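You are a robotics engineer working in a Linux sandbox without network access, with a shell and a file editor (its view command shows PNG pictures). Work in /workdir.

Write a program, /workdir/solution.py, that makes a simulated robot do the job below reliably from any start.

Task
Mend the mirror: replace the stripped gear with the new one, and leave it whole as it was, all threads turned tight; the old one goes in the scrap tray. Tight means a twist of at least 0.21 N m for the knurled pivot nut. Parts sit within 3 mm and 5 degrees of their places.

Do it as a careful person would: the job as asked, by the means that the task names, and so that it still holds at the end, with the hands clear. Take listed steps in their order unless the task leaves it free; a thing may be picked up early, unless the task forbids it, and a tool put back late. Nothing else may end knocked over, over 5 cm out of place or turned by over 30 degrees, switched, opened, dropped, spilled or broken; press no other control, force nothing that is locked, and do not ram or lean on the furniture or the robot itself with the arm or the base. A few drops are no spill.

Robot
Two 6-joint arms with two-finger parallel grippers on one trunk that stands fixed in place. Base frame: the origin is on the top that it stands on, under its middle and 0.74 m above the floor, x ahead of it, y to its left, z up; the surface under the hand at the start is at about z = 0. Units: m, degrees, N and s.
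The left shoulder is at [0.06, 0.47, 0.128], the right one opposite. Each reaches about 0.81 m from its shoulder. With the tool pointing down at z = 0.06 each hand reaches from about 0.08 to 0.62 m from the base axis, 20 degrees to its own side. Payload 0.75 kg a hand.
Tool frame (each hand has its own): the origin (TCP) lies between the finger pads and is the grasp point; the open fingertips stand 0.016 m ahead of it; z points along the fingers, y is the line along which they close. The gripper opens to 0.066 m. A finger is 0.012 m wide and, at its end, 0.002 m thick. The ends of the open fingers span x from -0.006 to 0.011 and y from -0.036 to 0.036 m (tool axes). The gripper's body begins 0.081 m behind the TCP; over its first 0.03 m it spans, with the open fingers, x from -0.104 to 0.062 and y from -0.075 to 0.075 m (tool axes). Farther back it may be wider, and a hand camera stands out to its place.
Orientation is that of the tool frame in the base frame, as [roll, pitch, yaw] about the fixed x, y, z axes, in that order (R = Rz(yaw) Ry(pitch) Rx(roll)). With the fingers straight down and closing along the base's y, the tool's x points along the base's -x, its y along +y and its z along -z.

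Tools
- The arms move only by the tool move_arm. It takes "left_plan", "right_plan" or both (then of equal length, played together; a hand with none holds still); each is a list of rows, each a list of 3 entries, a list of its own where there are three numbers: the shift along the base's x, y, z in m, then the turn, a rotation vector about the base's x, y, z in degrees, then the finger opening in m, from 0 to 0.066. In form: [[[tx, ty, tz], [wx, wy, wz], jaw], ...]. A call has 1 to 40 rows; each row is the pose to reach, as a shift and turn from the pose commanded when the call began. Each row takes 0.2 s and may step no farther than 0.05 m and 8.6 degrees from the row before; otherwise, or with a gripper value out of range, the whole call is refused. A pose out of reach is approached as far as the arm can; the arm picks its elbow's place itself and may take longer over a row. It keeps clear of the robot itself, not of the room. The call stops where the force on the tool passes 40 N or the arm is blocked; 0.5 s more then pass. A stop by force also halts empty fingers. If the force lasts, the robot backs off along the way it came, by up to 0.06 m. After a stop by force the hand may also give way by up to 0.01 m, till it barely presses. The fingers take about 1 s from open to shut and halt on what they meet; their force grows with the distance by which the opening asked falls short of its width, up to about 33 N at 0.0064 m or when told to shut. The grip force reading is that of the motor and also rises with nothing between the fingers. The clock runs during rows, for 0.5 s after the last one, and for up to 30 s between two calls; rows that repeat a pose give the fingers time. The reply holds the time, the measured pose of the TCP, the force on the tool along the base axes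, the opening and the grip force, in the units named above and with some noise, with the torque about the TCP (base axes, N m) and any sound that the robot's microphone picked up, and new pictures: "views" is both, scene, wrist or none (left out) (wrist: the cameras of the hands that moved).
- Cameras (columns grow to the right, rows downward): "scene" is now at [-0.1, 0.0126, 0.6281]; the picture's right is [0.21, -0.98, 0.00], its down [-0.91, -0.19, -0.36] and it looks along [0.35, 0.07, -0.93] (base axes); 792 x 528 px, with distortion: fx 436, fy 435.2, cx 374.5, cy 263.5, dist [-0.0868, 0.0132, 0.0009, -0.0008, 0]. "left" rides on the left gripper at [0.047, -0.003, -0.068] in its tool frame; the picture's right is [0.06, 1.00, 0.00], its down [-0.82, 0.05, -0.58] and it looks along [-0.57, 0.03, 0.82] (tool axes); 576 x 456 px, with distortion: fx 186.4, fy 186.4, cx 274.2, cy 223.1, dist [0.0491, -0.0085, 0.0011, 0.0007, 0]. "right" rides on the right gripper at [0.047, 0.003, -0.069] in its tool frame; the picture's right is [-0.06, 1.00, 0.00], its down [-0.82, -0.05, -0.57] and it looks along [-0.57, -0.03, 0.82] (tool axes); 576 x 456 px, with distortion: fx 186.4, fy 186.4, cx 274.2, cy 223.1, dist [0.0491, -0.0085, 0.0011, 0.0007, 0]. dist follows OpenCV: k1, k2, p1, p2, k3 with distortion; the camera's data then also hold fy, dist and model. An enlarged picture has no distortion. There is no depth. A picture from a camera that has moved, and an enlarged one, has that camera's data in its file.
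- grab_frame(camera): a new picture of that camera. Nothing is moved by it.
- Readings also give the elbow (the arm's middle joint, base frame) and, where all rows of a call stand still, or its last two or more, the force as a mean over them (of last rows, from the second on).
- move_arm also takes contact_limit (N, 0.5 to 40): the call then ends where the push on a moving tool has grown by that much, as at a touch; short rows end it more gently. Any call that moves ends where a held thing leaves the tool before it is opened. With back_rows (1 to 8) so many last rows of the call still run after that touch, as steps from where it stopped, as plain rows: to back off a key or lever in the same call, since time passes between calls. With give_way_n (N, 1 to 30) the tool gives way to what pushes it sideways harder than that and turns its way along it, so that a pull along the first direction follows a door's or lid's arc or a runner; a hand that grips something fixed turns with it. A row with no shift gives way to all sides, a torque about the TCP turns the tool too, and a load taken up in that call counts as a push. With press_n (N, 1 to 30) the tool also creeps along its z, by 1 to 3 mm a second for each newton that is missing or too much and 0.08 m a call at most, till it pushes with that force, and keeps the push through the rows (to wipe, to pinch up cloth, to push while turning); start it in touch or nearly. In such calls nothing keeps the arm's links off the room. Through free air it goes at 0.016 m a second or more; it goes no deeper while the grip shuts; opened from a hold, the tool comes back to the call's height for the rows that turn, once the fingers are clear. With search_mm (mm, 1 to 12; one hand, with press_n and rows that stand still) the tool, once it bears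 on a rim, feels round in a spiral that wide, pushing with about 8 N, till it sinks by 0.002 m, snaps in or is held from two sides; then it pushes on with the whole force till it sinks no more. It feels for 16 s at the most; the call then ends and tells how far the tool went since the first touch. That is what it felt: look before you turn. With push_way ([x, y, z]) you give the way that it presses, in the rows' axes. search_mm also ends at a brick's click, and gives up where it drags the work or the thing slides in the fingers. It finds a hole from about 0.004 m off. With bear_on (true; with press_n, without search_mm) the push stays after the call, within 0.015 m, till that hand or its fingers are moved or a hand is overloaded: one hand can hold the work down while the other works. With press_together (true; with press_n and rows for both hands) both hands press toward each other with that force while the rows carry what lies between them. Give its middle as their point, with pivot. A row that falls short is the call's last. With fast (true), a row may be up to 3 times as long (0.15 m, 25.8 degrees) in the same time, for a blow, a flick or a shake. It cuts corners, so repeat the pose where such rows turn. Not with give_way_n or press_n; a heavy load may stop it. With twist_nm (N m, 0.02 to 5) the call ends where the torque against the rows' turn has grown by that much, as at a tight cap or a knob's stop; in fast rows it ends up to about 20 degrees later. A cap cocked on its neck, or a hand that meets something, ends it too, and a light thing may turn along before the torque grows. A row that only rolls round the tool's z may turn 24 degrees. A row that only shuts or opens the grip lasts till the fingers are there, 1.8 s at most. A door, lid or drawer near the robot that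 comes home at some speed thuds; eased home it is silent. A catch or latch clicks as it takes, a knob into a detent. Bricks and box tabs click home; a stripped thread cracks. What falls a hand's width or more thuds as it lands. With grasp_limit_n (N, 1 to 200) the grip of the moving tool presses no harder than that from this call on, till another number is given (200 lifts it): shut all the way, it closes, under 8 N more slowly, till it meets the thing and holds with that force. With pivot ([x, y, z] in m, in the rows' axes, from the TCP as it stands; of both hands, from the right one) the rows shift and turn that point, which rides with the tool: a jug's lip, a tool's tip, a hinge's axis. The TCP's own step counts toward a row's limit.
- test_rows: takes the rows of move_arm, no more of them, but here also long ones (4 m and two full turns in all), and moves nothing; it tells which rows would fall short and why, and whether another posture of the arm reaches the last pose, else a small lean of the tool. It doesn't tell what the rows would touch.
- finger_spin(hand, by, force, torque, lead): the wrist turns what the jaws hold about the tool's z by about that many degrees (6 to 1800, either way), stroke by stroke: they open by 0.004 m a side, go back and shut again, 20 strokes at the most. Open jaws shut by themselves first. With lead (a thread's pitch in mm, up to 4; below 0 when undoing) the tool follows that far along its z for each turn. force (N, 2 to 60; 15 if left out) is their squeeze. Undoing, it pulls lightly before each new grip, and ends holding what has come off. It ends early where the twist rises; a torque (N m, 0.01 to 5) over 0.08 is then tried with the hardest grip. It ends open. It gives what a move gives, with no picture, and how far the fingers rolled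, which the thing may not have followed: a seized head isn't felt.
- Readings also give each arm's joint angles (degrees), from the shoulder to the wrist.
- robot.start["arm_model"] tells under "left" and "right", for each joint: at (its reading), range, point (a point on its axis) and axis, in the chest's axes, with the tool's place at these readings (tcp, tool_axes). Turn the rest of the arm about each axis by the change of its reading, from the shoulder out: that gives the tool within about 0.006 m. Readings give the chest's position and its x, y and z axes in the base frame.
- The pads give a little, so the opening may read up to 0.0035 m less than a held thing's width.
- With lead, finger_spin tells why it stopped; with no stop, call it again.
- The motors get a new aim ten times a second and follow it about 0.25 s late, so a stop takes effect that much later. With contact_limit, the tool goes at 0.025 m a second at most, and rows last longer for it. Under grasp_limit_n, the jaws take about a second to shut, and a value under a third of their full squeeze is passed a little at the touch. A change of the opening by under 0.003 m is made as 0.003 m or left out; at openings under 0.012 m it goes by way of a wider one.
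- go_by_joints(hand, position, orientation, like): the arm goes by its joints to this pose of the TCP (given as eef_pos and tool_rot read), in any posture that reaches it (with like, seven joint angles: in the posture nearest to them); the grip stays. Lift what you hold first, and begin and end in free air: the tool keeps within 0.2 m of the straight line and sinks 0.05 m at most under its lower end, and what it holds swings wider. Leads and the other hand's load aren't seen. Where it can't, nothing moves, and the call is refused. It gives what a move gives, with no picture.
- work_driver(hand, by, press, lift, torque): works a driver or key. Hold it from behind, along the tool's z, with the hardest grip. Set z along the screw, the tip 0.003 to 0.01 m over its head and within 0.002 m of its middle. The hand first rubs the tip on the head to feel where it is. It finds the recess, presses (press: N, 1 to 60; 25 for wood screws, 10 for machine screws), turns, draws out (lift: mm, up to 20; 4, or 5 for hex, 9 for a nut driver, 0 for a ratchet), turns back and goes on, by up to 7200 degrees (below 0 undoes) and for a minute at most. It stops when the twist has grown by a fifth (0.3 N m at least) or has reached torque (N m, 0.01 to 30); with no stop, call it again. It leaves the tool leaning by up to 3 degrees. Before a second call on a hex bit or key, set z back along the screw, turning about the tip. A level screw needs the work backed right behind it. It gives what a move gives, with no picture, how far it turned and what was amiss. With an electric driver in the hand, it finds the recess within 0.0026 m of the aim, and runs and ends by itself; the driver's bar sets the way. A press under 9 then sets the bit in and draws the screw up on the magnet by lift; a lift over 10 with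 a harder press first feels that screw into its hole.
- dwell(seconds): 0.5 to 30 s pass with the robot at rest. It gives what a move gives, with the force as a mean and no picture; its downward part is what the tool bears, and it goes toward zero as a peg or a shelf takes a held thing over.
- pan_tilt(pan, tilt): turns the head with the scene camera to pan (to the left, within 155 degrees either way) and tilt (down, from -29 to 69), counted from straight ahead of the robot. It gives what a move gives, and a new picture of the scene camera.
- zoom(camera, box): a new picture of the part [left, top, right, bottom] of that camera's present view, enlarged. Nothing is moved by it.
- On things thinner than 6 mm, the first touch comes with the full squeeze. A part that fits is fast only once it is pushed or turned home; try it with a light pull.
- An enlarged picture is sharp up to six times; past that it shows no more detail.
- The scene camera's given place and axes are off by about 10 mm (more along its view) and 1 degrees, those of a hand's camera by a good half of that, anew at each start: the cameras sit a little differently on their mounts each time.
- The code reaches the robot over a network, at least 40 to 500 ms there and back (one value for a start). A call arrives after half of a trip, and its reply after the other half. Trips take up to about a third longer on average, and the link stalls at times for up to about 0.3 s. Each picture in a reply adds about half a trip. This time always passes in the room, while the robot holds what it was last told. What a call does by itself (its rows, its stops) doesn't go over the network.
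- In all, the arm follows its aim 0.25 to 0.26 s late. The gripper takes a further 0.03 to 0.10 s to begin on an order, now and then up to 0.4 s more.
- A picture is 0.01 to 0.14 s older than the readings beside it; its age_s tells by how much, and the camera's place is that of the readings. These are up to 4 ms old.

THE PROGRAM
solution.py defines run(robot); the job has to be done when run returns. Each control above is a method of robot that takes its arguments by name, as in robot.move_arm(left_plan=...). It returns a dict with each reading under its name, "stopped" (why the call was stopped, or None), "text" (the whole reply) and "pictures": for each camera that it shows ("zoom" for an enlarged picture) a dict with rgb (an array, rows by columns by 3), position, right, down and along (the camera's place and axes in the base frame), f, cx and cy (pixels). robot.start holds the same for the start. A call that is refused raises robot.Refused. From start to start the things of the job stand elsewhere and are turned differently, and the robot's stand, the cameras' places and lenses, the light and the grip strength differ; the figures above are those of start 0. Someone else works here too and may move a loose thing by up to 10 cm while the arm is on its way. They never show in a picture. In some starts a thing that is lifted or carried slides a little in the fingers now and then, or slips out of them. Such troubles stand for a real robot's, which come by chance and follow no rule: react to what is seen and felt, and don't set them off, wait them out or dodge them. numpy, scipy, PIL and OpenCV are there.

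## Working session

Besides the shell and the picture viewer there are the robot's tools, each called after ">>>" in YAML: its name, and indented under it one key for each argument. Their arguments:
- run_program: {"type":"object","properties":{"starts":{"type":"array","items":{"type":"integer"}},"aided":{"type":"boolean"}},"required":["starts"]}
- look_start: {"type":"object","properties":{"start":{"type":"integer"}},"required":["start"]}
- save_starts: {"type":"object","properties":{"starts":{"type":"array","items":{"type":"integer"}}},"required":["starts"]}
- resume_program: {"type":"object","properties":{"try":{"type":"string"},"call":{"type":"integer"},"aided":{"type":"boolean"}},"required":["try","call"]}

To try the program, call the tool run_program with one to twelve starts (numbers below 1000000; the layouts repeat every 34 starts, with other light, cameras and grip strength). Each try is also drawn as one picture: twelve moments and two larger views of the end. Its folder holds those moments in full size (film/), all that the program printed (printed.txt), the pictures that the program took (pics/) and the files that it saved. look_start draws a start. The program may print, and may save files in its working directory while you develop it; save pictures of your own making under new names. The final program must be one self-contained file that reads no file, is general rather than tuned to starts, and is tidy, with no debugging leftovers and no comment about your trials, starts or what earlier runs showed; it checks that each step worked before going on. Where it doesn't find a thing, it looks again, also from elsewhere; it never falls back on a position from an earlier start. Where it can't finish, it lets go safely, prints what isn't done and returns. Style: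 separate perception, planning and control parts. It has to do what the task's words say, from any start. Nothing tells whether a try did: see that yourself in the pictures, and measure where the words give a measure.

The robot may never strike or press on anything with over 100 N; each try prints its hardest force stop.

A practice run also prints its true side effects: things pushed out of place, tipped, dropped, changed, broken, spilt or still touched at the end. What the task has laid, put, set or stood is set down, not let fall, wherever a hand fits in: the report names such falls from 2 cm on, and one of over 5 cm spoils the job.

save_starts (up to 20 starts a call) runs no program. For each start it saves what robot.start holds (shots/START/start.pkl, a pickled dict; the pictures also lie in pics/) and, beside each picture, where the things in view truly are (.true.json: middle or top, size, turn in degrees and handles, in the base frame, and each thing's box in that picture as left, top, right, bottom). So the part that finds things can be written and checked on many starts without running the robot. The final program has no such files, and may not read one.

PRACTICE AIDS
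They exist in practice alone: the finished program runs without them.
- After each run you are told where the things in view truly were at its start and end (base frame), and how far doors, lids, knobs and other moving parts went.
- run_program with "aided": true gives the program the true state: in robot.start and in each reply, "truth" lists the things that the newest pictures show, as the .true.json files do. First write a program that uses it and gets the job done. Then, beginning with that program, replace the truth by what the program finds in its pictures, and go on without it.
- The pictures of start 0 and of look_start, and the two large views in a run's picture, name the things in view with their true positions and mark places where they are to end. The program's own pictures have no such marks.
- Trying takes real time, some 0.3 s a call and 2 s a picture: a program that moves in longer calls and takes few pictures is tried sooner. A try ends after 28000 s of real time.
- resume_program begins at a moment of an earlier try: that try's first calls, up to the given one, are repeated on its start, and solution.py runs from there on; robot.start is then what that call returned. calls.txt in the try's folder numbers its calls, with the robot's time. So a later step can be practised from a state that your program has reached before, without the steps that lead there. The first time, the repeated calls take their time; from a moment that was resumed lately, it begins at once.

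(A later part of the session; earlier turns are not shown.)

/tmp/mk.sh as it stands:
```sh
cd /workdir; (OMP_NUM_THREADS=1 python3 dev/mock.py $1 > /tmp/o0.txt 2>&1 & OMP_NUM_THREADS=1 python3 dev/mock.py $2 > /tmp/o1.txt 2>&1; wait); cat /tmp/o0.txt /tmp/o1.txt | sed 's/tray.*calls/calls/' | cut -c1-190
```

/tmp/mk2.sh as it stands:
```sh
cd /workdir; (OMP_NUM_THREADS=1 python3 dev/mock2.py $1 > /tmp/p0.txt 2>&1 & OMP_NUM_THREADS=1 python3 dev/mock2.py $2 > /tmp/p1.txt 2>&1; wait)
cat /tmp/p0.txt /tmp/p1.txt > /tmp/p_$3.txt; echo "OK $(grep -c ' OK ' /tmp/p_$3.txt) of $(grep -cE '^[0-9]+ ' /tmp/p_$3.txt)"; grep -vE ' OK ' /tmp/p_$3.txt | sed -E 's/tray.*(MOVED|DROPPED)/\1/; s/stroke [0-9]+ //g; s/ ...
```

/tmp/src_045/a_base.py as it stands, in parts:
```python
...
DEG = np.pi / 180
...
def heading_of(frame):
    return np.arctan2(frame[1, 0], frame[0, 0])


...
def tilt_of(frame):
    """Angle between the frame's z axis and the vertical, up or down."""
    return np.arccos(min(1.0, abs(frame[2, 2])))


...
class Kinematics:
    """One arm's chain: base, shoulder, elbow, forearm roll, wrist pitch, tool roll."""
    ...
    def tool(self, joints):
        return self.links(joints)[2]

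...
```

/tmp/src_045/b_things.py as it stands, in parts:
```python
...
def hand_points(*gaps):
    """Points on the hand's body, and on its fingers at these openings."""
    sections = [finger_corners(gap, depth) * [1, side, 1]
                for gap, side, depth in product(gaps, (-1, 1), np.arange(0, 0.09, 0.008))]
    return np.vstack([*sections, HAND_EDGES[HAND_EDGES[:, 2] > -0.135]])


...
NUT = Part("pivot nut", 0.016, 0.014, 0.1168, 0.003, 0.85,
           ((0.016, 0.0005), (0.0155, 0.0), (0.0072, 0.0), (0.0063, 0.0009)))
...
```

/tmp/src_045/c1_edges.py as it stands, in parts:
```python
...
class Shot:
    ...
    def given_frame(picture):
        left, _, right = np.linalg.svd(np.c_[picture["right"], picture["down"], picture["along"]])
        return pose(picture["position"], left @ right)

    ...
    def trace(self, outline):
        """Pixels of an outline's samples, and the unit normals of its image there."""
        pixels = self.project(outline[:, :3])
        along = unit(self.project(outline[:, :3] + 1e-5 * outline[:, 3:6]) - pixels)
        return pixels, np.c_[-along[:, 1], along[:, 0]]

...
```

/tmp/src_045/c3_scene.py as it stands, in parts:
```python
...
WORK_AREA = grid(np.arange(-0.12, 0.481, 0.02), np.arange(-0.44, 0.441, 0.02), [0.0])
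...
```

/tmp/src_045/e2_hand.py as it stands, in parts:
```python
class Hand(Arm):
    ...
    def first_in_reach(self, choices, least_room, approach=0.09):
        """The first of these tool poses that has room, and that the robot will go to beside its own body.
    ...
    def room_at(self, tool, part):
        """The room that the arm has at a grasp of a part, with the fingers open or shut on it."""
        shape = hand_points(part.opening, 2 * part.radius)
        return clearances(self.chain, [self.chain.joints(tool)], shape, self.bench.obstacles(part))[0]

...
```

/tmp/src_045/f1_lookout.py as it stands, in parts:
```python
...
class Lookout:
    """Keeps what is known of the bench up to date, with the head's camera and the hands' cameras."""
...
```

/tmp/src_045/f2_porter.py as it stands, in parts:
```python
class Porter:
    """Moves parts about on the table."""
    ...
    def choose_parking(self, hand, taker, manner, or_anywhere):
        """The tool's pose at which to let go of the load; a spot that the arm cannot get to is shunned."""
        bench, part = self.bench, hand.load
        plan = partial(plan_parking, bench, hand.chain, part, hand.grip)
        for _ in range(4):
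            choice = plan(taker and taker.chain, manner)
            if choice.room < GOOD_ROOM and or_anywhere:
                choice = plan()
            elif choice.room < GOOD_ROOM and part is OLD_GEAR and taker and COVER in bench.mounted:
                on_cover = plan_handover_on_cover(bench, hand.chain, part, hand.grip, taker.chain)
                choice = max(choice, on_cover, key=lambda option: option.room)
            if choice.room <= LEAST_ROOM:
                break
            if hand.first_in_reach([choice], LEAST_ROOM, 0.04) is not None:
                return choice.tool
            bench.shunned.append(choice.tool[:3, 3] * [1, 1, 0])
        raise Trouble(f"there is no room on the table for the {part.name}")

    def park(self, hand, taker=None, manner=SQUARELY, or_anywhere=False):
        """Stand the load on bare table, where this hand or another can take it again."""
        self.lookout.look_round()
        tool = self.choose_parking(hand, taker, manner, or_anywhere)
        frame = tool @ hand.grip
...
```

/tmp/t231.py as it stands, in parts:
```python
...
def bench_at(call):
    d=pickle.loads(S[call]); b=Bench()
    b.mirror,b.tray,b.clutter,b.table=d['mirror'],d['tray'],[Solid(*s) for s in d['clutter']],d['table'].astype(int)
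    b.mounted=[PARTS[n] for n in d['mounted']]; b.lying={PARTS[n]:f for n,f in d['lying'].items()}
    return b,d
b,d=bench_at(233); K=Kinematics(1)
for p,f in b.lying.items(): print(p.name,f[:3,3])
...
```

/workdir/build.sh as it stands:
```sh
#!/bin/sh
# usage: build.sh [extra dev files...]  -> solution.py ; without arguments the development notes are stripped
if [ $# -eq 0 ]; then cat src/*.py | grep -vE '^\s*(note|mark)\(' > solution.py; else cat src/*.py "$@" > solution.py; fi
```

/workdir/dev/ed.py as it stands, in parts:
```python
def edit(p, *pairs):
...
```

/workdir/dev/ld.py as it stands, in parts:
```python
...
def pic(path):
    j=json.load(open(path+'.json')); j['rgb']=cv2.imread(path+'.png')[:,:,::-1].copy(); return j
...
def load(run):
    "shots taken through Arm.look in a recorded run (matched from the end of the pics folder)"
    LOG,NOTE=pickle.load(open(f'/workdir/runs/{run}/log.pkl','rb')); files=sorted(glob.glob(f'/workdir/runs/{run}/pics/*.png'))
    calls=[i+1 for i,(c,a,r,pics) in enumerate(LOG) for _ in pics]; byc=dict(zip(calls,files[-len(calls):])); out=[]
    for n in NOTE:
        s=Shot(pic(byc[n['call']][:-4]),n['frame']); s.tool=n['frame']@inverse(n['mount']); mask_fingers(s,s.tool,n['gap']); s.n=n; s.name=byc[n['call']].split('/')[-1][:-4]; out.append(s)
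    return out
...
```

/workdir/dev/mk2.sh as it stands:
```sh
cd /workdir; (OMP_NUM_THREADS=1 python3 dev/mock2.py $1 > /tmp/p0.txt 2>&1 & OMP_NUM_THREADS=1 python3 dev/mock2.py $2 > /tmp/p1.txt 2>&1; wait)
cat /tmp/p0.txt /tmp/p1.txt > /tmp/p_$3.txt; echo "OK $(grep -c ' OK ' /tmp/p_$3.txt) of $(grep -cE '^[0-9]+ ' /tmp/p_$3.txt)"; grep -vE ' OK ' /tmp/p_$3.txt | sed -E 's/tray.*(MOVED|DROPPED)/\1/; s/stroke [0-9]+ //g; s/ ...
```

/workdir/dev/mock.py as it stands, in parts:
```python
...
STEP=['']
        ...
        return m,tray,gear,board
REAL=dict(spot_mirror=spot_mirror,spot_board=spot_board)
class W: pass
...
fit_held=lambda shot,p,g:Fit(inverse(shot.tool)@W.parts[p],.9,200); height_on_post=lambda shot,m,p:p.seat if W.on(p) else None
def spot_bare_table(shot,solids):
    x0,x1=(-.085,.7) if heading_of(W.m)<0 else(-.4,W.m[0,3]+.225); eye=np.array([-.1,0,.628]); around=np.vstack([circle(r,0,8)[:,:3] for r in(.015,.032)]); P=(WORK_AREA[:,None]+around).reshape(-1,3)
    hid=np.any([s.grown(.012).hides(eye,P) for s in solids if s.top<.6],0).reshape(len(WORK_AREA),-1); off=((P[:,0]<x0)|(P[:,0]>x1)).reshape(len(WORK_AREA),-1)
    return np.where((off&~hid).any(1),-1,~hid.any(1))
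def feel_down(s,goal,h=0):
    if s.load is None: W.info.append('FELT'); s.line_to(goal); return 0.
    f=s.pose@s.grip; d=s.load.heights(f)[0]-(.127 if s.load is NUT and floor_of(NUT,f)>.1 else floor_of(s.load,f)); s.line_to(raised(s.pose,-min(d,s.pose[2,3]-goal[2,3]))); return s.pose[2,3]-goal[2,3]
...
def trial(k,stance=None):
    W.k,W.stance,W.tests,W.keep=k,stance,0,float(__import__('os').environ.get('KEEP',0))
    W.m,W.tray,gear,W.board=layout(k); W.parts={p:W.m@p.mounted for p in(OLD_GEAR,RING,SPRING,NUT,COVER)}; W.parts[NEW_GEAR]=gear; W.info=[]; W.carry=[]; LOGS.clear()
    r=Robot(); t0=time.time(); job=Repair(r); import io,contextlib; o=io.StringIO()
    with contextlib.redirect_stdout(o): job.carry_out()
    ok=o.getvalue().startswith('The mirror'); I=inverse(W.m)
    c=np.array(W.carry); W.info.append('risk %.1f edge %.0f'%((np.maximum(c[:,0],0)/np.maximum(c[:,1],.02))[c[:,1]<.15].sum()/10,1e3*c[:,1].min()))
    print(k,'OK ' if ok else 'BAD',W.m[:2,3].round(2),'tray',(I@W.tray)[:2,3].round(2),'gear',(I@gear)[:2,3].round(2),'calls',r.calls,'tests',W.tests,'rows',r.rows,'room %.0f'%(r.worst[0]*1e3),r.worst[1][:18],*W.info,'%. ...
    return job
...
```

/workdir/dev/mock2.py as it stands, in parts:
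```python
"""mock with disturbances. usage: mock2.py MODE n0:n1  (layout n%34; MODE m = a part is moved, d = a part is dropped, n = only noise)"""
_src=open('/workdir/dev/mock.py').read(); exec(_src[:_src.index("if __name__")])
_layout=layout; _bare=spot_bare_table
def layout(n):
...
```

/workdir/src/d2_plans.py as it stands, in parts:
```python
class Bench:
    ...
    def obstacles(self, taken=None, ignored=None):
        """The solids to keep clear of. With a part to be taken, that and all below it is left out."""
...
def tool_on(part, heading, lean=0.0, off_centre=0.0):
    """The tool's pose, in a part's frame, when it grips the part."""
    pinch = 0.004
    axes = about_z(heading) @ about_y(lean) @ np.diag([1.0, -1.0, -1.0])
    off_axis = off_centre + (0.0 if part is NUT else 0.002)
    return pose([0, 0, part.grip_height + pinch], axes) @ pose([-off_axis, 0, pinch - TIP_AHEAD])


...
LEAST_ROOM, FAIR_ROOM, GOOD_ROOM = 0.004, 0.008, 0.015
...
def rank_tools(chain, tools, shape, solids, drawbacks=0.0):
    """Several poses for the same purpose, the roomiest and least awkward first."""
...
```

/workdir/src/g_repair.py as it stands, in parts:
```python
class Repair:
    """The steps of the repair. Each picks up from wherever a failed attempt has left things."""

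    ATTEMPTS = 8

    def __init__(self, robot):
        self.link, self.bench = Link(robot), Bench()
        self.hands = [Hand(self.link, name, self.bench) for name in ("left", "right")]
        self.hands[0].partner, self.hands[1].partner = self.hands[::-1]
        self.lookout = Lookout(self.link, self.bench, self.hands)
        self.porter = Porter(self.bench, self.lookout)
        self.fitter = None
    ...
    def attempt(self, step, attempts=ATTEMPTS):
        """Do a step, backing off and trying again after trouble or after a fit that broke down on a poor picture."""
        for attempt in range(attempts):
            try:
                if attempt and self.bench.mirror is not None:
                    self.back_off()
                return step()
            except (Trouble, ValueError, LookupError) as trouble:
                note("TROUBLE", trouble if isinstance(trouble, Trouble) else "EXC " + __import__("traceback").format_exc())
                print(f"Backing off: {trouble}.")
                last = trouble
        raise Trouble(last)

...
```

```bash
cd /workdir && python - <<'E'
exec(open('dev/ed.py').read())
edit('src/f2_porter.py',
('''        """The tool's pose at which to let go of the load; a spot that the arm cannot get to is shunned."""
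''','''        """The tool's pose at which to let go of the load. Spots that have failed are shunned while others are left."""
'''),
('''            if choice.room <= LEAST_ROOM:
                break
            if hand.first_in_reach([choice], LEAST_ROOM, 0.04) is not None:
                return choice.tool
            bench.shunned.append(choice.tool[:3, 3] * [1, 1, 0])
''','''            if hand.first_in_reach([choice], LEAST_ROOM, 0.04) is not None:
                return choice.tool
            if choice.room > LEAST_ROOM:
                bench.shunned.append(choice.tool[:3, 3] * [1, 1, 0])
            elif bench.shunned:
                bench.shunned.clear()
            else:
                break
'''))
edit('dev/mock.py',
("REAL=dict(spot_mirror=spot_mirror,spot_board=spot_board)","REAL=dict(spot_mirror=spot_mirror,spot_board=spot_board,Shot=Shot,bare=spot_bare_table)"),
(("def spot_bare_table(shot,solids):","def feel_down"),'''_P=pic('/workdir/dev/head0'); _P['rgb'][:]=150; _GIVEN=REAL['Shot'].given_frame(_P)
Lookout.head_shot=lambda s,p:REAL['Shot'](_P,_GIVEN.copy())
def spot_bare_table(shot,solids):
    x0,x1=(-.085,.7) if heading_of(W.m)<0 else(-.4,W.m[0,3]+.225)
    return np.where((WORK_AREA[:,0]<x0+.03)|(WORK_AREA[:,0]>x1-.03),-1,REAL['bare'](shot,solids))
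'''),
("ok=o.getvalue().startswith('The mirror')","ok='The mirror is mended' in o.getvalue()"))
E
ls runs/046_start231/pics | grep scene | head -4; sed -n 1,50p src/c1_edges.py
```

```text
000_scene.json
000_scene.png
012_scene.json
012_scene.png

# ======================================================================================
# Perception
# ======================================================================================

class Shot:
    """A picture with its lens, the camera's pose, and a mask of what is not the robot's hand."""

    def __init__(self, picture, frame=None):
        self.rgb = np.asarray(picture["rgb"])
        self.size = np.array(self.rgb.shape[1::-1])
        self.focal = np.array([picture["f"], picture.get("fy", picture["f"])], float)
        self.middle = np.array([picture["cx"], picture["cy"]], float)
        self.dist = np.array(picture.get("dist", np.zeros(5)), float)
        self.frame = self.given_frame(picture) if frame is None else frame
        self.free = np.ones(self.rgb.shape[:2], bool)
        level = max(60.0, float(np.percentile(self.rgb, 92)))
        self.tone = cv2.GaussianBlur(np.sqrt(self.rgb.astype(np.float32) / level + 0.01), (0, 0), 0.8)

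    @staticmethod
    def given_frame(picture):
        left, _, right = np.linalg.svd(np.c_[picture["right"], picture["down"], picture["along"]])
        return pose(picture["position"], left @ right)

    @property
    def eye(self):
        return self.frame[:3, 3]

    def within(self, frame):
        """The same shot with its pose given in another frame."""
        shot = copy(self)
        shot.frame = inverse(frame) @ self.frame
        return shot

    def without(self, solids, margin=0.0):
        """The same shot with these solids left out."""
        shot = copy(self)
        shot.mask_out(*(solid.grown(margin).corners for solid in solids))
        return shot

    def mask_out(self, *hulls):
        """Leave out the pixels that the convex hulls of these sets of points cover."""
        covered = np.zeros(self.free.shape, np.uint8)
        for points in hulls:
            if ((points - self.eye) @ self.frame[:3, 2]).min() > 0.005:
                corners = np.rint(np.clip(self.project(points), -3000, 3000)).astype(np.int32)
                cv2.fillConvexPoly(covered, cv2.convexHull(corners), 1)
        self.free = self.free & (cv2.dilate(covered, np.ones((7, 7), np.uint8)) == 0)

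    def project(self, points):
```

```bash
cd /workdir && cp runs/046_start231/pics/012_scene.png dev/head0.png && cp runs/046_start231/pics/012_scene.json dev/head0.json && cat dev/head0.json && time sh /tmp/mk.sh "0:17" "17:34" 2>&1 | sed -E 's/tests [0-9]+ rows [0-9]+ //; s/put on the new gea //'
```

```text
{"position": [-0.0987, 0.0001, 0.628], "right": [0.0005, -1.0, 0.0], "down": [-0.9324, -0.0005, -0.3614], "along": [0.3614, 0.0002, -0.9324], "f": 423.5, "cx": 374.5, "cy": 263.5, "fy": 422.7, "dist": [-0.0868, 0.0132, 0.0009, -0.0008, 0], "model": "radial", "age_s": 0.02}0 OK  [0.14 0.1 ] calls 169 room -0 stroke 220 risk 6.2 edge 85 10s 
1 OK  [0.14 0.1 ] calls 169 room 0 take off the strip stroke 220 risk 2.6 edge 105 10s 
2 OK  [0.14 0.  ] calls 186 room -0 stroke 220 risk 0.7 edge 136 48s 
3 OK  [0.14 0.1 ] calls 169 room -0 stroke 220 risk 1.9 edge 105 12s 
4 OK  [0.14 0.1 ] calls 166 room -0 stroke 220 risk 4.4 edge 105 14s 
5 OK  [ 0.16 -0.15] calls 170 room -0 stroke 220 risk 10.4 edge 90 15s 
6 OK  [ 0.16 -0.1 ] calls 167 room -0 stroke 220 risk 6.9 edge 90 11s 
7 OK  [0.14 0.1 ] calls 168 room -0 stroke 220 risk 3.1 edge 93 21s 
8 OK  [0.14 0.1 ] calls 171 room -0 stroke 220 risk 12.0 edge 45 22s 
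9 OK  [0.14 0.1 ] calls 190 room -0 stroke 220 risk 4.9 edge 65 26s 
10 OK  [ 0.12 -0.05] calls 170 room -0 stroke 190 risk 3.3 edge 83 15s 
11 OK  [ 0.22 -0.15] calls 170 room -0 stroke 220 risk 5.9 edge 85 17s 
12 OK  [0.14 0.2 ] calls 186 room -0 stroke 220 risk 5.2 edge 65 15s 
13 OK  [0.14 0.1 ] calls 169 room -0 stroke 220 risk 6.2 edge 85 10s 
14 OK  [ 0.16 -0.1 ] calls 185 room -0 stroke 220 risk 7.7 edge 21 12s 
15 OK  [0.14 0.  ] calls 170 room -0 stroke 220 risk 3.1 edge 105 9s 
16 OK  [ 0.22 -0.15] calls 173 room -0 stroke 220 risk 4.8 edge 85 18s 
17 OK  [ 0.16 -0.1 ] calls 173 room -0 stroke 220 risk 4.3 edge 90 14s 
18 OK  [0.14 0.1 ] calls 249 room -0 stroke 220 FELT risk 6.7 edge 65 40s 
19 OK  [ 0.16 -0.25] calls 169 room -0 stroke 220 risk 14.2 edge 50 16s 
20 OK  [0.13 0.2 ] calls 166 room -0 stroke 220 risk 3.1 edge 85 13s 
21 OK  [0.13 0.11] calls 168 room -0 stroke 220 risk 5.7 edge 85 14s 
22 OK  [0.13 0.2 ] calls 166 room 0 take off the strip stroke 220 risk 3.1 edge 85 13s 
23 OK  [0.15 0.11] calls 185 room -0 stroke 220 risk 4.6 edge 85 37s 
24 OK  [ 0.16 -0.1 ] calls 169 room -0 stroke 220 risk 4.8 edge 89 10s 
25 OK  [ 0.13 -0.21] calls 166 room -0 stroke 220 risk 12.1 edge 53 12s 
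26 OK  [0.14 0.11] calls 171 room -0 stroke 220 risk 3.7 edge 93 15s 
27 OK  [0.13 0.2 ] calls 168 room -0 stroke 220 risk 1.8 edge 85 14s 
28 OK  [0.14 0.21] calls 188 room -0 stroke 220 FELT risk 4.7 edge 44 25s 
29 OK  [0.14 0.21] calls 201 room -0 stroke 220 FELT risk 11.9 edge 45 49s 
30 OK  [ 0.1  -0.15] calls 172 room -0 take off the strip stroke 220 risk 10.2 edge 90 13s 
31 OK  [0.14 0.2 ] calls 184 room 0 take off the strip stroke 220 risk 9.5 edge 65 18s 
32 OK  [0.13 0.2 ] calls 169 room -0 stroke 220 risk 3.1 edge 85 12s 
33 OK  [ 0.16 -0.  ] calls 169 room -0 stroke 220 risk 7.2 edge 41 13s 
real	5m30.751s
user	10m4.830s
sys	0m5.190s
```

```bash
cd /workdir && cat > dev/trace.py <<'E'
"""mock/mock2 with a trace of picks and parks. usage: trace.py [MODE] k..."""
import sys
_m2=sys.argv[1] in 'ndm'; _s=open('/workdir/dev/mock2.py' if _m2 else '/workdir/dev/mock.py').read(); exec(_s[:_s.rindex('if __name__')])
if _m2: MODE=sys.argv.pop(1)
_pu,_sd=Porter.pick_up,Porter.set_down
def pu(s,h,p,t): print('  pick',STEP[0][:22],h.name,p.name,s.bench.lying[p][:3,3].round(3),'lean %.0f room %.0f'%(np.degrees(tilt_of(t)),1e3*h.room_at(t,p))); return _pu(s,h,p,t)
def sd(s,h,t): print('  park',STEP[0][:22],h.name,h.load.name,(t@h.grip)[:3,3].round(3),'lean %.0f tip %.0f room %.0f'%(np.degrees(tilt_of(t)),np.degrees(tilt_of(t@h.grip)),1e3*h.room_at(t,h.load))); return _sd(s,h,t)
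Porter.pick_up,Porter.set_down=pu,sd
for a in sys.argv[1:]: job=trial(int(a))
E
OMP_NUM_THREADS=1 python dev/trace.py 18
```

```text
18 OK  [0.14 0.1 ] tray [ 0.3  -0.07] gear [-0.26  0.05] calls 249 tests 55 rows 1192 room -0 put on the new gea stroke 220 FELT risk 6.7 edge 65 37s 
```

```bash
cd /workdir && sed -i "s/,1e3\*h.room_at(t,p)))/,1e3*h.room_at(t,p)),'tests',W.tests,file=sys.stderr)/; s/,1e3\*h.room_at(t,h.load)))/,1e3*h.room_at(t,h.load)),'tests',W.tests,file=sys.stderr)/" dev/trace.py && OMP_NUM_THREADS=1 python dev/trace.py 18 2>&1
```

```text
  park take off the drive cov left drive cover [0.02 0.28 0.  ] lean 0 tip 0 room 30 tests 1
  park take off the pivot nut left pivot nut [0.16 0.26 0.  ] lean 0 tip 0 room 19 tests 1
  park take off the pivot spr left pivot spring [0.26 0.44 0.  ] lean 0 tip 0 room 30 tests 2
  park take off the thrust ri left thrust ring [-0.02  0.16  0.  ] lean 0 tip 0 room 21 tests 3
  park take off the stripped  left stripped gear [0.14 0.32 0.  ] lean 0 tip 0 room 15 tests 4
  pick put on the new gear left new gear [0.18  0.366 0.   ] lean 8 room 8 tests 45
  park put on the new gear left new gear [0.22 0.4  0.  ] lean 8 tip 0 room 16 tests 46
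  pick put on the new gear left new gear [0.22 0.4  0.  ] lean 0 room 8 tests 51
  pick put on the thrust ring left thrust ring [-0.02  0.16  0.  ] lean 0 room 21 tests 52
  pick put on the pivot sprin left pivot spring [0.26 0.44 0.  ] lean 0 room 30 tests 53
  pick put on the pivot nut left pivot nut [0.16 0.26 0.  ] lean 0 room 20 tests 53
  pick put on the drive cover left drive cover [0.02 0.28 0.  ] lean 0 room 30 tests 53
  pick lay the stripped gear  left stripped gear [0.14 0.32 0.  ] lean 0 room 25 tests 54
  park lay the stripped gear  left stripped gear [0.135 0.085 0.14 ] lean 0 tip 0 room 5 tests 54
  pick lay the stripped gear  right stripped gear [0.135 0.085 0.14 ] lean 16 room 27 tests 55
  park lay the stripped gear  right stripped gear [ 0.054 -0.22   0.007] lean 8 tip 8 room 6 tests 55
18 OK  [0.14 0.1 ] tray [ 0.3  -0.07] gear [-0.26  0.05] calls 249 tests 55 rows 1192 room -0 put on the new gea stroke 220 FELT risk 6.7 edge 65 38s 
```

```bash
cd /workdir && sed -i 's/^_layout=layout; _bare=spot_bare_table/_layout=layout; _bare=spot_bare_table/' dev/mock2.py && ./build.sh dev/rec.py && (nohup sh -c 'sh /tmp/mk2.sh "n 0:34" "n 34:68" nb; sh /tmp/mk2.sh "m 136:170" "m 170:204" mb; sh /tmp/mk2.sh "d 136:204" "d 204:272" db; sh /tmp/mk2.sh "d 33" "d 67" dc' > /tmp/mock2b.txt 2>&1 &) ; sleep 1; echo started
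```

```text
started
```

>>> run_program:
  starts: [231,236,237,238,239,240,241,242,243,244,245,256]

```text
start 231: the program ran to its end; ended at 1223 s after 582 calls; force stops 0; side effects: none; picture: runs/047_start231/film.png
truly, at the start (base frame, m): new gear middle [0.225, 0.225, 0.008], turned -85.0 degrees; drive cover middle [0.135, 0.185, 0.101], turned -90.0 degrees; scrap top [0.173, -0.156, 0.004], turned -66.0 degrees; leaflet middle [0.403, 0.212, 0.133], turned -79.0 degrees
truly, at the end (base frame, m): new gear middle [0.135, 0.2, 0.076], turned -167.0 degrees; thrust ring middle [0.135, 0.2, 0.088], turned -136.0 degrees; pivot spring middle [0.135, 0.2, 0.105], turned -97.0 degrees; knurled pivot nut middle [0.231, 0.374, 0.016], turned 124.0 degrees; drive cover middle [-0.018, 0.199, 0.039], turned -105.0 degrees; stripped gear middle [0.285, 0.067, 0.008], turned -90.0 degrees; scrap top [0.173, -0.156, 0.004], turned -66.0 degrees; leaflet middle [0.403, 0.212, 0.133], turned -79.0 degrees; scrap tray middle [0.173, -0.156, 0.014], turned -66.0 degrees
take off the pivot nut [107] TROUBLE the pivot nut slipped from the fingers
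Backing off: the pivot nut slipped from the fingers.
put on the thrust ring [230] TROUBLE the thrust ring is not where it was
Backing off: the thrust ring is not where it was.
put on the pivot nut [352] TROUBLE no hand can get at the pivot nut
Backing off: no hand can get at the pivot nut.
put on the pivot nut [357] TROUBLE no hand can get at the pivot nut
Backing off: no hand can get at the pivot nut.
put on the pivot nut [401] TROUBLE no hand can get at the pivot nut
Backing off: no hand can get at the pivot nut.
put on the pivot nut [443] TROUBLE no hand can get at the pivot nut
Backing off: no hand can get at the pivot nut.
put on the pivot nut [487] TROUBLE no hand can get at the pivot nut
Backing off: no hand can get at the pivot nut.
put on the pivot nut [528] TROUBLE no hand can get at the pivot nut
Backing off: no hand can get at the pivot nut.
put on the pivot nut [573] TROUBLE no hand can get at the pivot nut
Backing off: no hand can get at the pivot nut.
put on the pivot nut [579] TROUBLE no hand can get at the pivot nut
Backing off: no hand can get at the pivot nut.
Stopped: no hand can get at the pivot nut. Not done: put on the pivot nut; put on the drive cover; lay the stripped gear in the scrap tray; clear the hands.

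start 236: the program ran to its end; ended at 865 s after 481 calls; force stops 0; side effects: none; picture: runs/047_start236/film.png
truly, at the start (base frame, m): new gear middle [0.22, 0.371, 0.008], turned 16.0 degrees; drive cover middle [0.135, 0.185, 0.101], turned -90.0 degrees; scrap top [0.083, -0.19, 0.004], turned -116.0 degrees; leaflet middle [0.477, 0.092, 0.133], turned -71.0 degrees
truly, at the end (base frame, m): new gear middle [0.135, 0.2, 0.076], turned -96.0 degrees; drive cover middle [0.135, 0.185, 0.101], turned -90.0 degrees; stripped gear middle [0.078, -0.192, 0.012], turned 40.0 degrees; scrap top [0.083, -0.19, 0.004], turned -116.0 degrees; scrap tray middle [0.083, -0.19, 0.014], turned -116.0 degrees
The nut holds a twist of 0.33 N m.
The mirror is mended, and the stripped gear lies in the scrap tray.

start 237: the program ran to its end; ended at 892 s after 541 calls; force stops 0; side effects: none; picture: runs/047_start237/film.png
truly, at the start (base frame, m): new gear middle [0.172, -0.311, 0.008], turned 76.0 degrees; drive cover middle [0.165, 0.015, 0.101], turned 90.0 degrees; scrap top [0.3, 0.326, 0.004], turned 100.0 degrees; scrap tray middle [0.3, 0.326, 0.014], turned 100.0 degrees
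truly, at the end (base frame, m): drive cover middle [0.165, 0.015, 0.101], turned 90.0 degrees; stripped gear middle [0.305, 0.326, 0.012], turned 160.0 degrees; scrap top [0.3, 0.326, 0.004], turned 100.0 degrees; scrap tray middle [0.3, 0.326, 0.014], turned 100.0 degrees
The nut holds a twist of 0.38 N m.
The mirror is mended, and the stripped gear lies in the scrap tray.

start 238: the program ran to its end; ended at 736 s after 483 calls; force stops 0; side effects: none; picture: runs/047_start238/film.png
truly, at the start (base frame, m): new gear middle [0.078, 0.246, 0.008], turned -74.0 degrees; drive cover middle [0.135, 0.085, 0.101], turned -90.0 degrees; scrap top [0.227, -0.158, 0.004], turned -59.0 degrees; parts box middle [0.635, -0.43, 0.035], turned -85.0 degrees
truly, at the end (base frame, m): drive cover middle [0.135, 0.085, 0.101], turned -90.0 degrees; stripped gear middle [0.252, -0.166, 0.012], turned -68.0 degrees; scrap top [0.227, -0.158, 0.004], turned -59.0 degrees; scrap tray middle [0.227, -0.158, 0.014], turned -59.0 degrees
The nut holds a twist of 0.31 N m.
lay the stripped gear in the scrap tray [448] TROUBLE the stripped gear is not where it was
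Backing off: the stripped gear is not where it was.
The mirror is mended, and the stripped gear lies in the scrap tray.

start 239: the program ran to its end; ended at 732 s after 497 calls; force stops 0; side effects: none; picture: runs/047_start239/film.png
truly, at the start (base frame, m): new gear middle [0.274, 0.071, 0.008], turned -25.0 degrees; drive cover middle [0.135, 0.085, 0.101], turned -90.0 degrees; scrap top [0.121, -0.213, 0.004], turned -113.0 degrees; leaflet middle [0.509, 0.172, 0.133], turned -74.0 degrees; parts box middle [0.635, -0.43, 0.035], turned -85.0 degrees; scrap tray middle [0.121, -0.213, 0.014], turned -113.0 degrees
truly, at the end (base frame, m): new gear middle [0.136, 0.1, 0.076], turned -50.0 degrees; thrust ring middle [0.135, 0.1, 0.088], turned -75.0 degrees; pivot spring middle [0.136, 0.1, 0.105], turned -91.0 degrees; knurled pivot nut middle [0.135, 0.1, 0.124], turned -137.0 degrees; drive cover middle [0.135, 0.085, 0.101], turned -90.0 degrees; stripped gear middle [0.108, -0.232, 0.012], turned 84.0 degrees; scrap top [0.121, -0.213, 0.004], turned -113.0 degrees; scrap tray middle [0.121, -0.213, 0.014], turned -113.0 degrees; leaflet middle [0.509, 0.172, 0.133], turned -74.0 degrees; parts box middle [0.635, -0.43, 0.035], turned -85.0 degrees
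The nut holds a twist of 0.34 N m.
put on the drive cover [419] TROUBLE the drive cover is not where it was
Backing off: the drive cover is not where it was.
The mirror is mended, and the stripped gear lies in the scrap tray.

start 240: the program ran to its end; ended at 839 s after 565 calls; force stops 0; side effects: none; picture: runs/047_start240/film.png
truly, at the start (base frame, m): new gear middle [0.051, 0.201, 0.008], turned 133.0 degrees; drive cover middle [0.135, -0.015, 0.101], turned -90.0 degrees; scrap top [0.245, -0.322, 0.004], turned -58.0 degrees; leaflet middle [0.36, 0.06, 0.133], turned -75.0 degrees; scrap tray middle [0.245, -0.322, 0.014], turned -58.0 degrees
truly, at the end (base frame, m): drive cover middle [0.135, -0.015, 0.101], turned -90.0 degrees; stripped gear middle [0.242, -0.322, 0.012], turned 173.0 degrees; scrap top [0.245, -0.322, 0.004], turned -58.0 degrees; scrap tray middle [0.245, -0.322, 0.014], turned -58.0 degrees
The nut holds a twist of 0.37 N m.
The mirror is mended, and the stripped gear lies in the scrap tray.

start 241: the program ran to its end; ended at 834 s after 478 calls; force stops 0; side effects: none; picture: runs/047_start241/film.png
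truly, at the start (base frame, m): new gear middle [0.193, 0.251, 0.008], turned 107.0 degrees; drive cover middle [0.135, 0.085, 0.101], turned -90.0 degrees; scrap top [0.256, -0.154, 0.004], turned -88.0 degrees; paint tin middle [0.645, 0.62, 0.03], turned -84.0 degrees; parts box middle [0.635, -0.43, 0.035], turned -85.0 degrees
truly, at the end (base frame, m): drive cover middle [0.135, 0.085, 0.101], turned -90.0 degrees; stripped gear middle [0.262, -0.155, 0.012], turned -36.0 degrees; scrap top [0.256, -0.154, 0.004], turned -88.0 degrees; scrap tray middle [0.256, -0.154, 0.014], turned -88.0 degrees; parts box middle [0.635, -0.43, 0.035], turned -85.0 degrees
The nut holds a twist of 0.30 N m.
The mirror is mended, and the stripped gear lies in the scrap tray.

start 242: the program ran to its end; ended at 857 s after 505 calls; force stops 0; side effects: none; picture: runs/047_start242/film.png
truly, at the start (base frame, m): new gear middle [0.036, 0.257, 0.008], turned -169.0 degrees; drive cover middle [0.135, 0.085, 0.101], turned -90.0 degrees; scrap top [0.042, -0.235, 0.004], turned -127.0 degrees; leaflet middle [0.544, 0.076, 0.133], turned -85.0 degrees; paint tin middle [0.645, 0.62, 0.03], turned -84.0 degrees; parts box middle [0.635, -0.43, 0.035], turned -85.0 degrees
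truly, at the end (base frame, m): new gear middle [0.135, 0.1, 0.076], turned 102.0 degrees; knurled pivot nut middle [0.135, 0.1, 0.124], turned 32.0 degrees; drive cover middle [0.135, 0.085, 0.101], turned -90.0 degrees; stripped gear middle [0.035, -0.232, 0.012], turned 63.0 degrees; scrap top [0.042, -0.235, 0.004], turned -127.0 degrees; scrap tray middle [0.042, -0.235, 0.014], turned -127.0 degrees; parts box middle [0.635, -0.43, 0.035], turned -85.0 degrees
put on the new gear [194] TROUBLE the new gear is not where it was
Backing off: the new gear is not where it was.
The nut holds a twist of 0.38 N m.
The mirror is mended, and the stripped gear lies in the scrap tray.

start 243: the program ran to its end; ended at 809 s after 561 calls; force stops 0; side effects: none; picture: runs/047_start243/film.png
truly, at the start (base frame, m): new gear middle [0.135, -0.347, 0.008], turned 78.0 degrees; drive cover middle [0.165, -0.135, 0.101], turned 90.0 degrees; scrap top [0.111, 0.131, 0.004], turned 118.0 degrees
truly, at the end (base frame, m): drive cover middle [0.165, -0.135, 0.101], turned 90.0 degrees; stripped gear middle [0.099, 0.147, 0.012], turned 140.0 degrees; scrap top [0.111, 0.131, 0.004], turned 118.0 degrees
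take off the pivot nut [101] TROUBLE the pivot nut slipped from the fingers
Backing off: the pivot nut slipped from the fingers.
The nut holds a twist of 0.38 N m.
put on the drive cover [456] TROUBLE the drive cover is not where it was
Backing off: the drive cover is not where it was.
put on the drive cover [474] TROUBLE the drive cover sits askew in the fingers
Backing off: the drive cover sits askew in the fingers.
The mirror is mended, and the stripped gear lies in the scrap tray.

start 244: the program ran to its end; ended at 732 s after 522 calls; force stops 0; side effects: none; picture: runs/047_start244/film.png
truly, at the start (base frame, m): new gear middle [0.092, -0.332, 0.008], turned -130.0 degrees; drive cover middle [0.165, -0.085, 0.101], turned 90.0 degrees; scrap top [0.191, 0.214, 0.004], turned 119.0 degrees; scrap tray middle [0.191, 0.214, 0.014], turned 119.0 degrees
truly, at the end (base frame, m): drive cover middle [0.165, -0.085, 0.101], turned 90.0 degrees; stripped gear middle [0.196, 0.237, 0.012], turned 23.0 degrees; scrap top [0.191, 0.214, 0.004], turned 119.0 degrees; scrap tray middle [0.191, 0.214, 0.014], turned 119.0 degrees
take off the stripped gear [166] TROUBLE the stripped gear slipped from the fingers
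Backing off: the stripped gear slipped from the fingers.
The nut holds a twist of 0.39 N m.
The mirror is mended, and the stripped gear lies in the scrap tray.

start 245: the program ran to its end; ended at 681 s after 488 calls; force stops 0; side effects: none; picture: runs/047_start245/film.png
truly, at the start (base frame, m): new gear middle [0.022, 0.25, 0.008], turned 7.0 degrees; drive cover middle [0.135, 0.085, 0.101], turned -90.0 degrees; scrap top [0.008, -0.208, 0.004], turned -93.0 degrees; leaflet middle [0.451, 0.155, 0.133], turned -102.0 degrees; paint tin middle [0.645, 0.62, 0.03], turned -84.0 degrees; parts box middle [0.635, -0.43, 0.035], turned -85.0 degrees
truly, at the end (base frame, m): drive cover middle [0.135, 0.085, 0.101], turned -90.0 degrees; stripped gear middle [0.009, -0.203, 0.012], turned -20.0 degrees; scrap top [0.008, -0.208, 0.004], turned -93.0 degrees; leaflet middle [0.451, 0.155, 0.133], turned -102.0 degrees; parts box middle [0.635, -0.43, 0.035], turned -85.0 degrees; scrap tray middle [0.008, -0.208, 0.014], turned -93.0 degrees
The nut holds a twist of 0.32 N m.
The mirror is mended, and the stripped gear lies in the scrap tray.

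start 256: the program ran to its end; ended at 800 s after 529 calls; force stops 0; side effects: none; picture: runs/047_start256/film.png
truly, at the start (base frame, m): new gear middle [0.18, 0.366, 0.008], turned -35.0 degrees; drive cover middle [0.135, 0.085, 0.101], turned -90.0 degrees; scrap top [0.061, -0.199, 0.004], turned -108.0 degrees; leaflet middle [0.357, 0.126, 0.133], turned -83.0 degrees; parts box middle [0.635, -0.43, 0.035], turned -85.0 degrees
truly, at the end (base frame, m): new gear middle [0.135, 0.1, 0.076], turned -80.0 degrees; thrust ring middle [0.135, 0.099, 0.088], turned -95.0 degrees; pivot spring middle [0.135, 0.102, 0.105], turned -101.0 degrees; knurled pivot nut middle [0.135, 0.1, 0.124], turned -134.0 degrees; drive cover middle [0.135, 0.085, 0.101], turned -90.0 degrees; stripped gear middle [0.05, -0.221, 0.012], turned -19.0 degrees; scrap top [0.061, -0.199, 0.004], turned -108.0 degrees; leaflet middle [0.357, 0.126, 0.133], turned -83.0 degrees; scrap tray middle [0.061, -0.199, 0.014], turned -108.0 degrees; parts box middle [0.635, -0.43, 0.035], turned -85.0 degrees
put on the new gear [195] TROUBLE the new gear slipped from the fingers
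Backing off: the new gear slipped from the fingers.
The nut holds a twist of 0.36 N m.
The mirror is mended, and the stripped gear lies in the scrap tray.
```

```bash
cd /workdir; cat /tmp/mock2b.txt; grep -v -E "feel|stroke" runs/047_start231/notes.txt | sed -n '/take off the pivot nut/,/take off the pivot spring/p;/put on the pivot nut/,$p' | head -40 | cut -c1-150
cat > /tmp/t231d.py <<'E'
src=open('/tmp/t231.py').read().replace('046_','047_'); exec(src[:src.index("b,d=bench_at")])
b,d=bench_at(max(S)); K=Kinematics(1)
for p,f in b.lying.items(): print(p.name,f[:3,3],f[:3,2])
f=b.lying[NUT]; sol=b.obstacles(NUT); shape=hand_points(NUT.opening,2*NUT.radius)
for e,end in enumerate((f,f@NUT.flip)):
  for sw in(0,np.pi):
    print(e,sw>0,[(l,round(rank_tools(K,[end@tool_on(NUT,np.arctan2(end[2,1],end[2,0])+sw,l*DEG*np.cos(sw))],shape,sol)[0].room*1e3)) for l in(35,45,55,65,72,80,90)])
E
python /tmp/t231d.py
```

```text
OK 66 of 68
29 BAD [0.14 0.21] tray [ 0.38 -0.13] gear [-0.13 -0.1 ] calls 206 tests 14 rows 1086 room -0 put on the new gea  277s ['lay the stripped gear in the scrap tray: there is no clear way for the arm']
63 BAD [0.14 0.21] tray [ 0.38 -0.13] gear [-0.13 -0.1 ] calls 207 tests 14 rows 1105 room -0 put on the new gea  322s ['lay the stripped gear in the scrap tray: there is no clear way for the arm']
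== take off the pivot nut call 45 t 69.9
[48] sight post  0.82/534 [ 0.4  0.2 -0. ] deg [ 0.2 -0.4  1.6] mm
[48] on post pivot nut 1.1909 0.0000
[88] pull 0.0016 -24.6000
[94] pull 0.0019 -23.4000
[101] pull 0.0055 -7.7000
[103] load pivot nut 0.65/161 [-0.3  0.6  0.1] deg [ 0.3 -0.5 -1. ] mm
[104] spot tray 0.9667
[106] STOP stopped in row 22 (left hand): the held thing left the tool; the commanded pose is now the measured one
[106] SOUND thud
[107] TROUBLE the pivot nut slipped from the fingers
[112] search pivot nut 0.29/197 [ 0. -0.  0.] deg [ 1.7 -0.8 -4.2] mm [0.2304 0.3692 0.    ]
[112] search pivot nut 0.75/114 [ 0. -0. 34.] deg [ 1.2 -3.9  0. ] mm [0.2304 0.3692 0.    ]
== take off the pivot spring call 112 t 188.3
== put on the pivot nut call 352 t 533.5
[352] TROUBLE no hand can get at the pivot nut
[357] search pivot nut 0.27/198 [-0. -0.  0.] deg [-0.8  0.6  6.7] mm [0.2303 0.3667 0.    ]
[357] search pivot nut 0.70/114 [ 0. -0. 34.] deg [ 1.1 -2.2 -0. ] mm [0.2303 0.3667 0.    ]
[357] TROUBLE no hand can get at the pivot nut
[362] search pivot nut 0.24/199 [ 0.  0. -0.] deg [-1.5  1.8  0.9] mm [0.2308 0.3661 0.    ]
[362] search pivot nut 0.74/114 [-0.   0.  34.1] deg [ 1.1 -1.7  0. ] mm [0.2308 0.3661 0.    ]
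[363] search pivot nut 0.25/199 [-0. -0.  0.] deg [-0.3 -0.1  3.2] mm [0.2302 0.3684 0.    ]
[363] search pivot nut 0.73/114 [ 0.  -0.  34.5] deg [ 2.1 -4.3 -0. ] mm [0.2302 0.3684 0.    ]
[364] spot tray 0.9669
[365] search pivot nut 0.31/202 [-0. -0.  0.] deg [-2.7 -0.5  1.3] mm [0.2349 0.3779 0.    ]
[365] search pivot nut 0.88/203 [ 0.  -0.  34.4] deg [-5.7 -9.1 -0. ] mm [0.2349 0.3779 0.    ]
[366] search pivot nut 0.18/203 [-0.  0. -0.] deg [-26.3 -24.5   1.6] mm [ 0.1742 -0.168   0.004 ]
[366] search pivot nut 0.19/114 [ 0.  -0.  61.3] deg [33.4 15.3 -0. ] mm [ 0.1742 -0.168   0.004 ]
[369] search pivot nut 0.20/204 [-0.  -0.  -0.1] deg [ 23.4 -24.3  11.1] mm [ 0.1878 -0.1791  0.004 ]
[369] search pivot nut 0.33/203 [ 0.  -0.  83.1] deg [ 30.  -37.2   0. ] mm [ 0.1878 -0.1791  0.004 ]
[372] search pivot nut 0.24/204 [-0. -0. -0.] deg [-19.8 -24.7   4.5] mm [ 0.1738 -0.1682  0.004 ]
[372] search pivot nut 0.34/114 [ -0.   -0.  -24.7] deg [-32.3 -23.2   0. ] mm [ 0.1738 -0.1682  0.004 ]
[373] search pivot nut 0.24/200 [-0.  0.  0.] deg [-0.8  0.2 -1.9] mm [0.225  0.3692 0.    ]
[373] search pivot nut 0.65/114 [ 0.  -0.  35.8] deg [ 3.7 -6.  -0. ] mm [0.225  0.3692 0.    ]
[376] search pivot nut 0.00/0 [0. 0. 0.] deg [0. 0. 0.] mm [0.2373 0.3795 0.    ]
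[376] search pivot nut 0.85/202 [ 0.  -0.  34.1] deg [-4.2 -5.6 -0. ] mm [0.2373 0.3795 0.    ]
[377] search pivot nut 0.14/202 [-0. -0. -0.] deg [24.  10.2 -2. ] mm [-0.0229 -0.1581  0.    ]
[377] search pivot nut 0.60/67 [  0.    0.  -20.9] deg [-17.   24.1   0. ] mm [-0.0229 -0.1581  0.    ]
[380] search pivot nut 0.21/201 [-0.  0.  0.] deg [0.3 0.  1.7] mm [0.2266 0.3783 0.    ]
[380] search pivot nut 0.72/203 [ 0.  -0.  34.3] deg [  1.5 -10.3  -0. ] mm [0.2266 0.3783 0.    ]
[25, 45, 112, 134, 158, 180, 226, 312, 352]
drive cover [-0.0204  0.1991  0.    ] [-0. -0.  1.]
pivot nut [0.2246 0.3652 0.016 ] [0.8292 0.5589 0.    ]
stripped gear [0.2802 0.0596 0.    ] [ 0. -0.  1.]
0 False [(35, -31), (45, -28), (55, -24), (65, -20), (72, -17), (80, -16), (90, -9)]
0 True [(35, -31), (45, -28), (55, -24), (65, -23), (72, -11), (80, 0), (90, 15)]
1 False [(35, -22), (45, -14), (55, -10), (65, -9), (72, -7), (80, 7), (90, 15)]
1 True [(35, -22), (45, -14), (55, -7), (65, -3), (72, 3), (80, 12), (90, -9)]
```

```bash
cd /workdir && sed -i 's/ATTEMPTS = 8/ATTEMPTS = 8/' src/g_repair.py && cat >> dev/trace.py <<'E'
E
sed -i 's/^for a in sys.argv\[1:\]/Repair.attempt.__defaults__=(int(__import__("os").environ.get("TRIES",8)),)\nfor a in sys.argv[1:]/' dev/trace.py; TRIES=1 OMP_NUM_THREADS=1 timeout 550 python dev/trace.py n 29 2>&1 | cut -c1-200
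```

```text
  park take off the drive cov left drive cover [0.24 0.4  0.  ] lean 0 tip 0 room 30 tests 1
  park take off the pivot nut left pivot nut [0.02 0.22 0.  ] lean 0 tip 0 room 26 tests 1
  park take off the pivot spr left pivot spring [0.   0.28 0.  ] lean 0 tip 0 room 23 tests 2
  park take off the thrust ri left thrust ring [-0.04  0.16  0.  ] lean 0 tip 0 room 30 tests 3
  park take off the stripped  left stripped gear [-0.04  0.22  0.  ] lean 0 tip 0 room 18 tests 3
  pick put on the new gear left new gear [0.035 0.33  0.   ] lean 8 room 8 tests 4
  park put on the new gear left new gear [0.34 0.44 0.  ] lean 8 tip 0 room 21 tests 4
  pick put on the new gear left new gear [0.34 0.44 0.  ] lean 0 room 13 tests 4
  pick put on the thrust ring left thrust ring [-0.04  0.16  0.  ] lean 0 room 22 tests 5
  pick put on the pivot sprin left pivot spring [0.   0.28 0.  ] lean 0 room 27 tests 6
  pick put on the pivot nut left pivot nut [0.02 0.22 0.  ] lean 0 room 29 tests 6
  pick put on the drive cover left drive cover [0.24 0.4  0.  ] lean 0 room 30 tests 6
  pick lay the stripped gear  left stripped gear [-0.04  0.22  0.  ] lean 0 room 30 tests 6
  park lay the stripped gear  left stripped gear [0.02 0.22 0.  ] lean 0 tip 0 room 27 tests 7
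29 BAD [0.14 0.21] tray [ 0.38 -0.13] gear [-0.13 -0.1 ] calls 185 tests 7 rows 1065 room -0 put on the new gea stroke 220 risk 14.6 edge 45 87s ['lay the stripped gear in the scrap tray: there is no 
```

```bash
cd /workdir && cat > /tmp/t29.py <<'E'
import sys; sys.argv=['x','n']
s=open('/workdir/dev/trace.py').read(); exec(s[:s.index('for a in sys.argv[1:]')])
Repair.attempt.__defaults__=(1,)
_pp=plan_parking
def plan_parking(*a):
    c=_pp(*a)
    if STEP[0][:3]=='lay': print('  plan',(c.tool@a[3])[:3,3],'room %.4f merit %.4f'%(c.room,c.merit),file=sys.stderr)
    return c
_hc=plan_handover_on_cover
def plan_handover_on_cover(*a):
    c=_hc(*a); print('  cover room %.4f'%c.room,file=sys.stderr); return c
_route=route
def route(chain,start,goal,*a):
    try: return _route(chain,start,goal,*a)
    except NoRoom:
        print('  noroute',chain.shoulder[1],start[:3,3],goal[:3,3],'lean %.0f'%np.degrees(tilt_of(goal)),[f.name for f in __import__('traceback').extract_stack()][-5:-1],file=sys.stderr); raise
trial(29)
E
OMP_NUM_THREADS=1 timeout 550 python /tmp/t29.py 2>&1 | tail -12 | cut -c1-200; cat /tmp/mock2b.txt | cut -c1-260
```

```text
  pick put on the new gear left new gear [0.34 0.44 0.  ] lean 0 room 13 tests 4
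  pick put on the thrust ring left thrust ring [-0.04  0.16  0.  ] lean 0 room 22 tests 5
  pick put on the pivot sprin left pivot spring [0.   0.28 0.  ] lean 0 room 27 tests 6
  pick put on the pivot nut left pivot nut [0.02 0.22 0.  ] lean 0 room 29 tests 6
  pick put on the drive cover left drive cover [0.24 0.4  0.  ] lean 0 room 30 tests 6
  pick lay the stripped gear  left stripped gear [-0.04  0.22  0.  ] lean 0 room 30 tests 6
  plan [ 0.14   -0.2     0.0081] room 0.0074 merit -0.0051
  cover room 0.0061
  noroute 0.47 [-0.0405  0.2181  0.046 ] [ 0.1366 -0.1942  0.0681] lean 24 ['fetch', 'park', 'travel', 'way_to']
  plan [0.02 0.22 0.  ] room 0.0274 merit 0.0257
  park lay the stripped gear  left stripped gear [0.02 0.22 0.  ] lean 0 tip 0 room 27 tests 7
29 BAD [0.14 0.21] tray [ 0.38 -0.13] gear [-0.13 -0.1 ] calls 185 tests 7 rows 1065 room -0 put on the new gea stroke 220 risk 14.6 edge 45 83s ['lay the stripped gear in the scrap tray: there is no 
OK 66 of 68
29 BAD [0.14 0.21] tray [ 0.38 -0.13] gear [-0.13 -0.1 ] calls 206 tests 14 rows 1086 room -0 put on the new gea  277s ['lay the stripped gear in the scrap tray: there is no clear way for the arm']
63 BAD [0.14 0.21] tray [ 0.38 -0.13] gear [-0.13 -0.1 ] calls 207 tests 14 rows 1105 room -0 put on the new gea  322s ['lay the stripped gear in the scrap tray: there is no clear way for the arm']
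```

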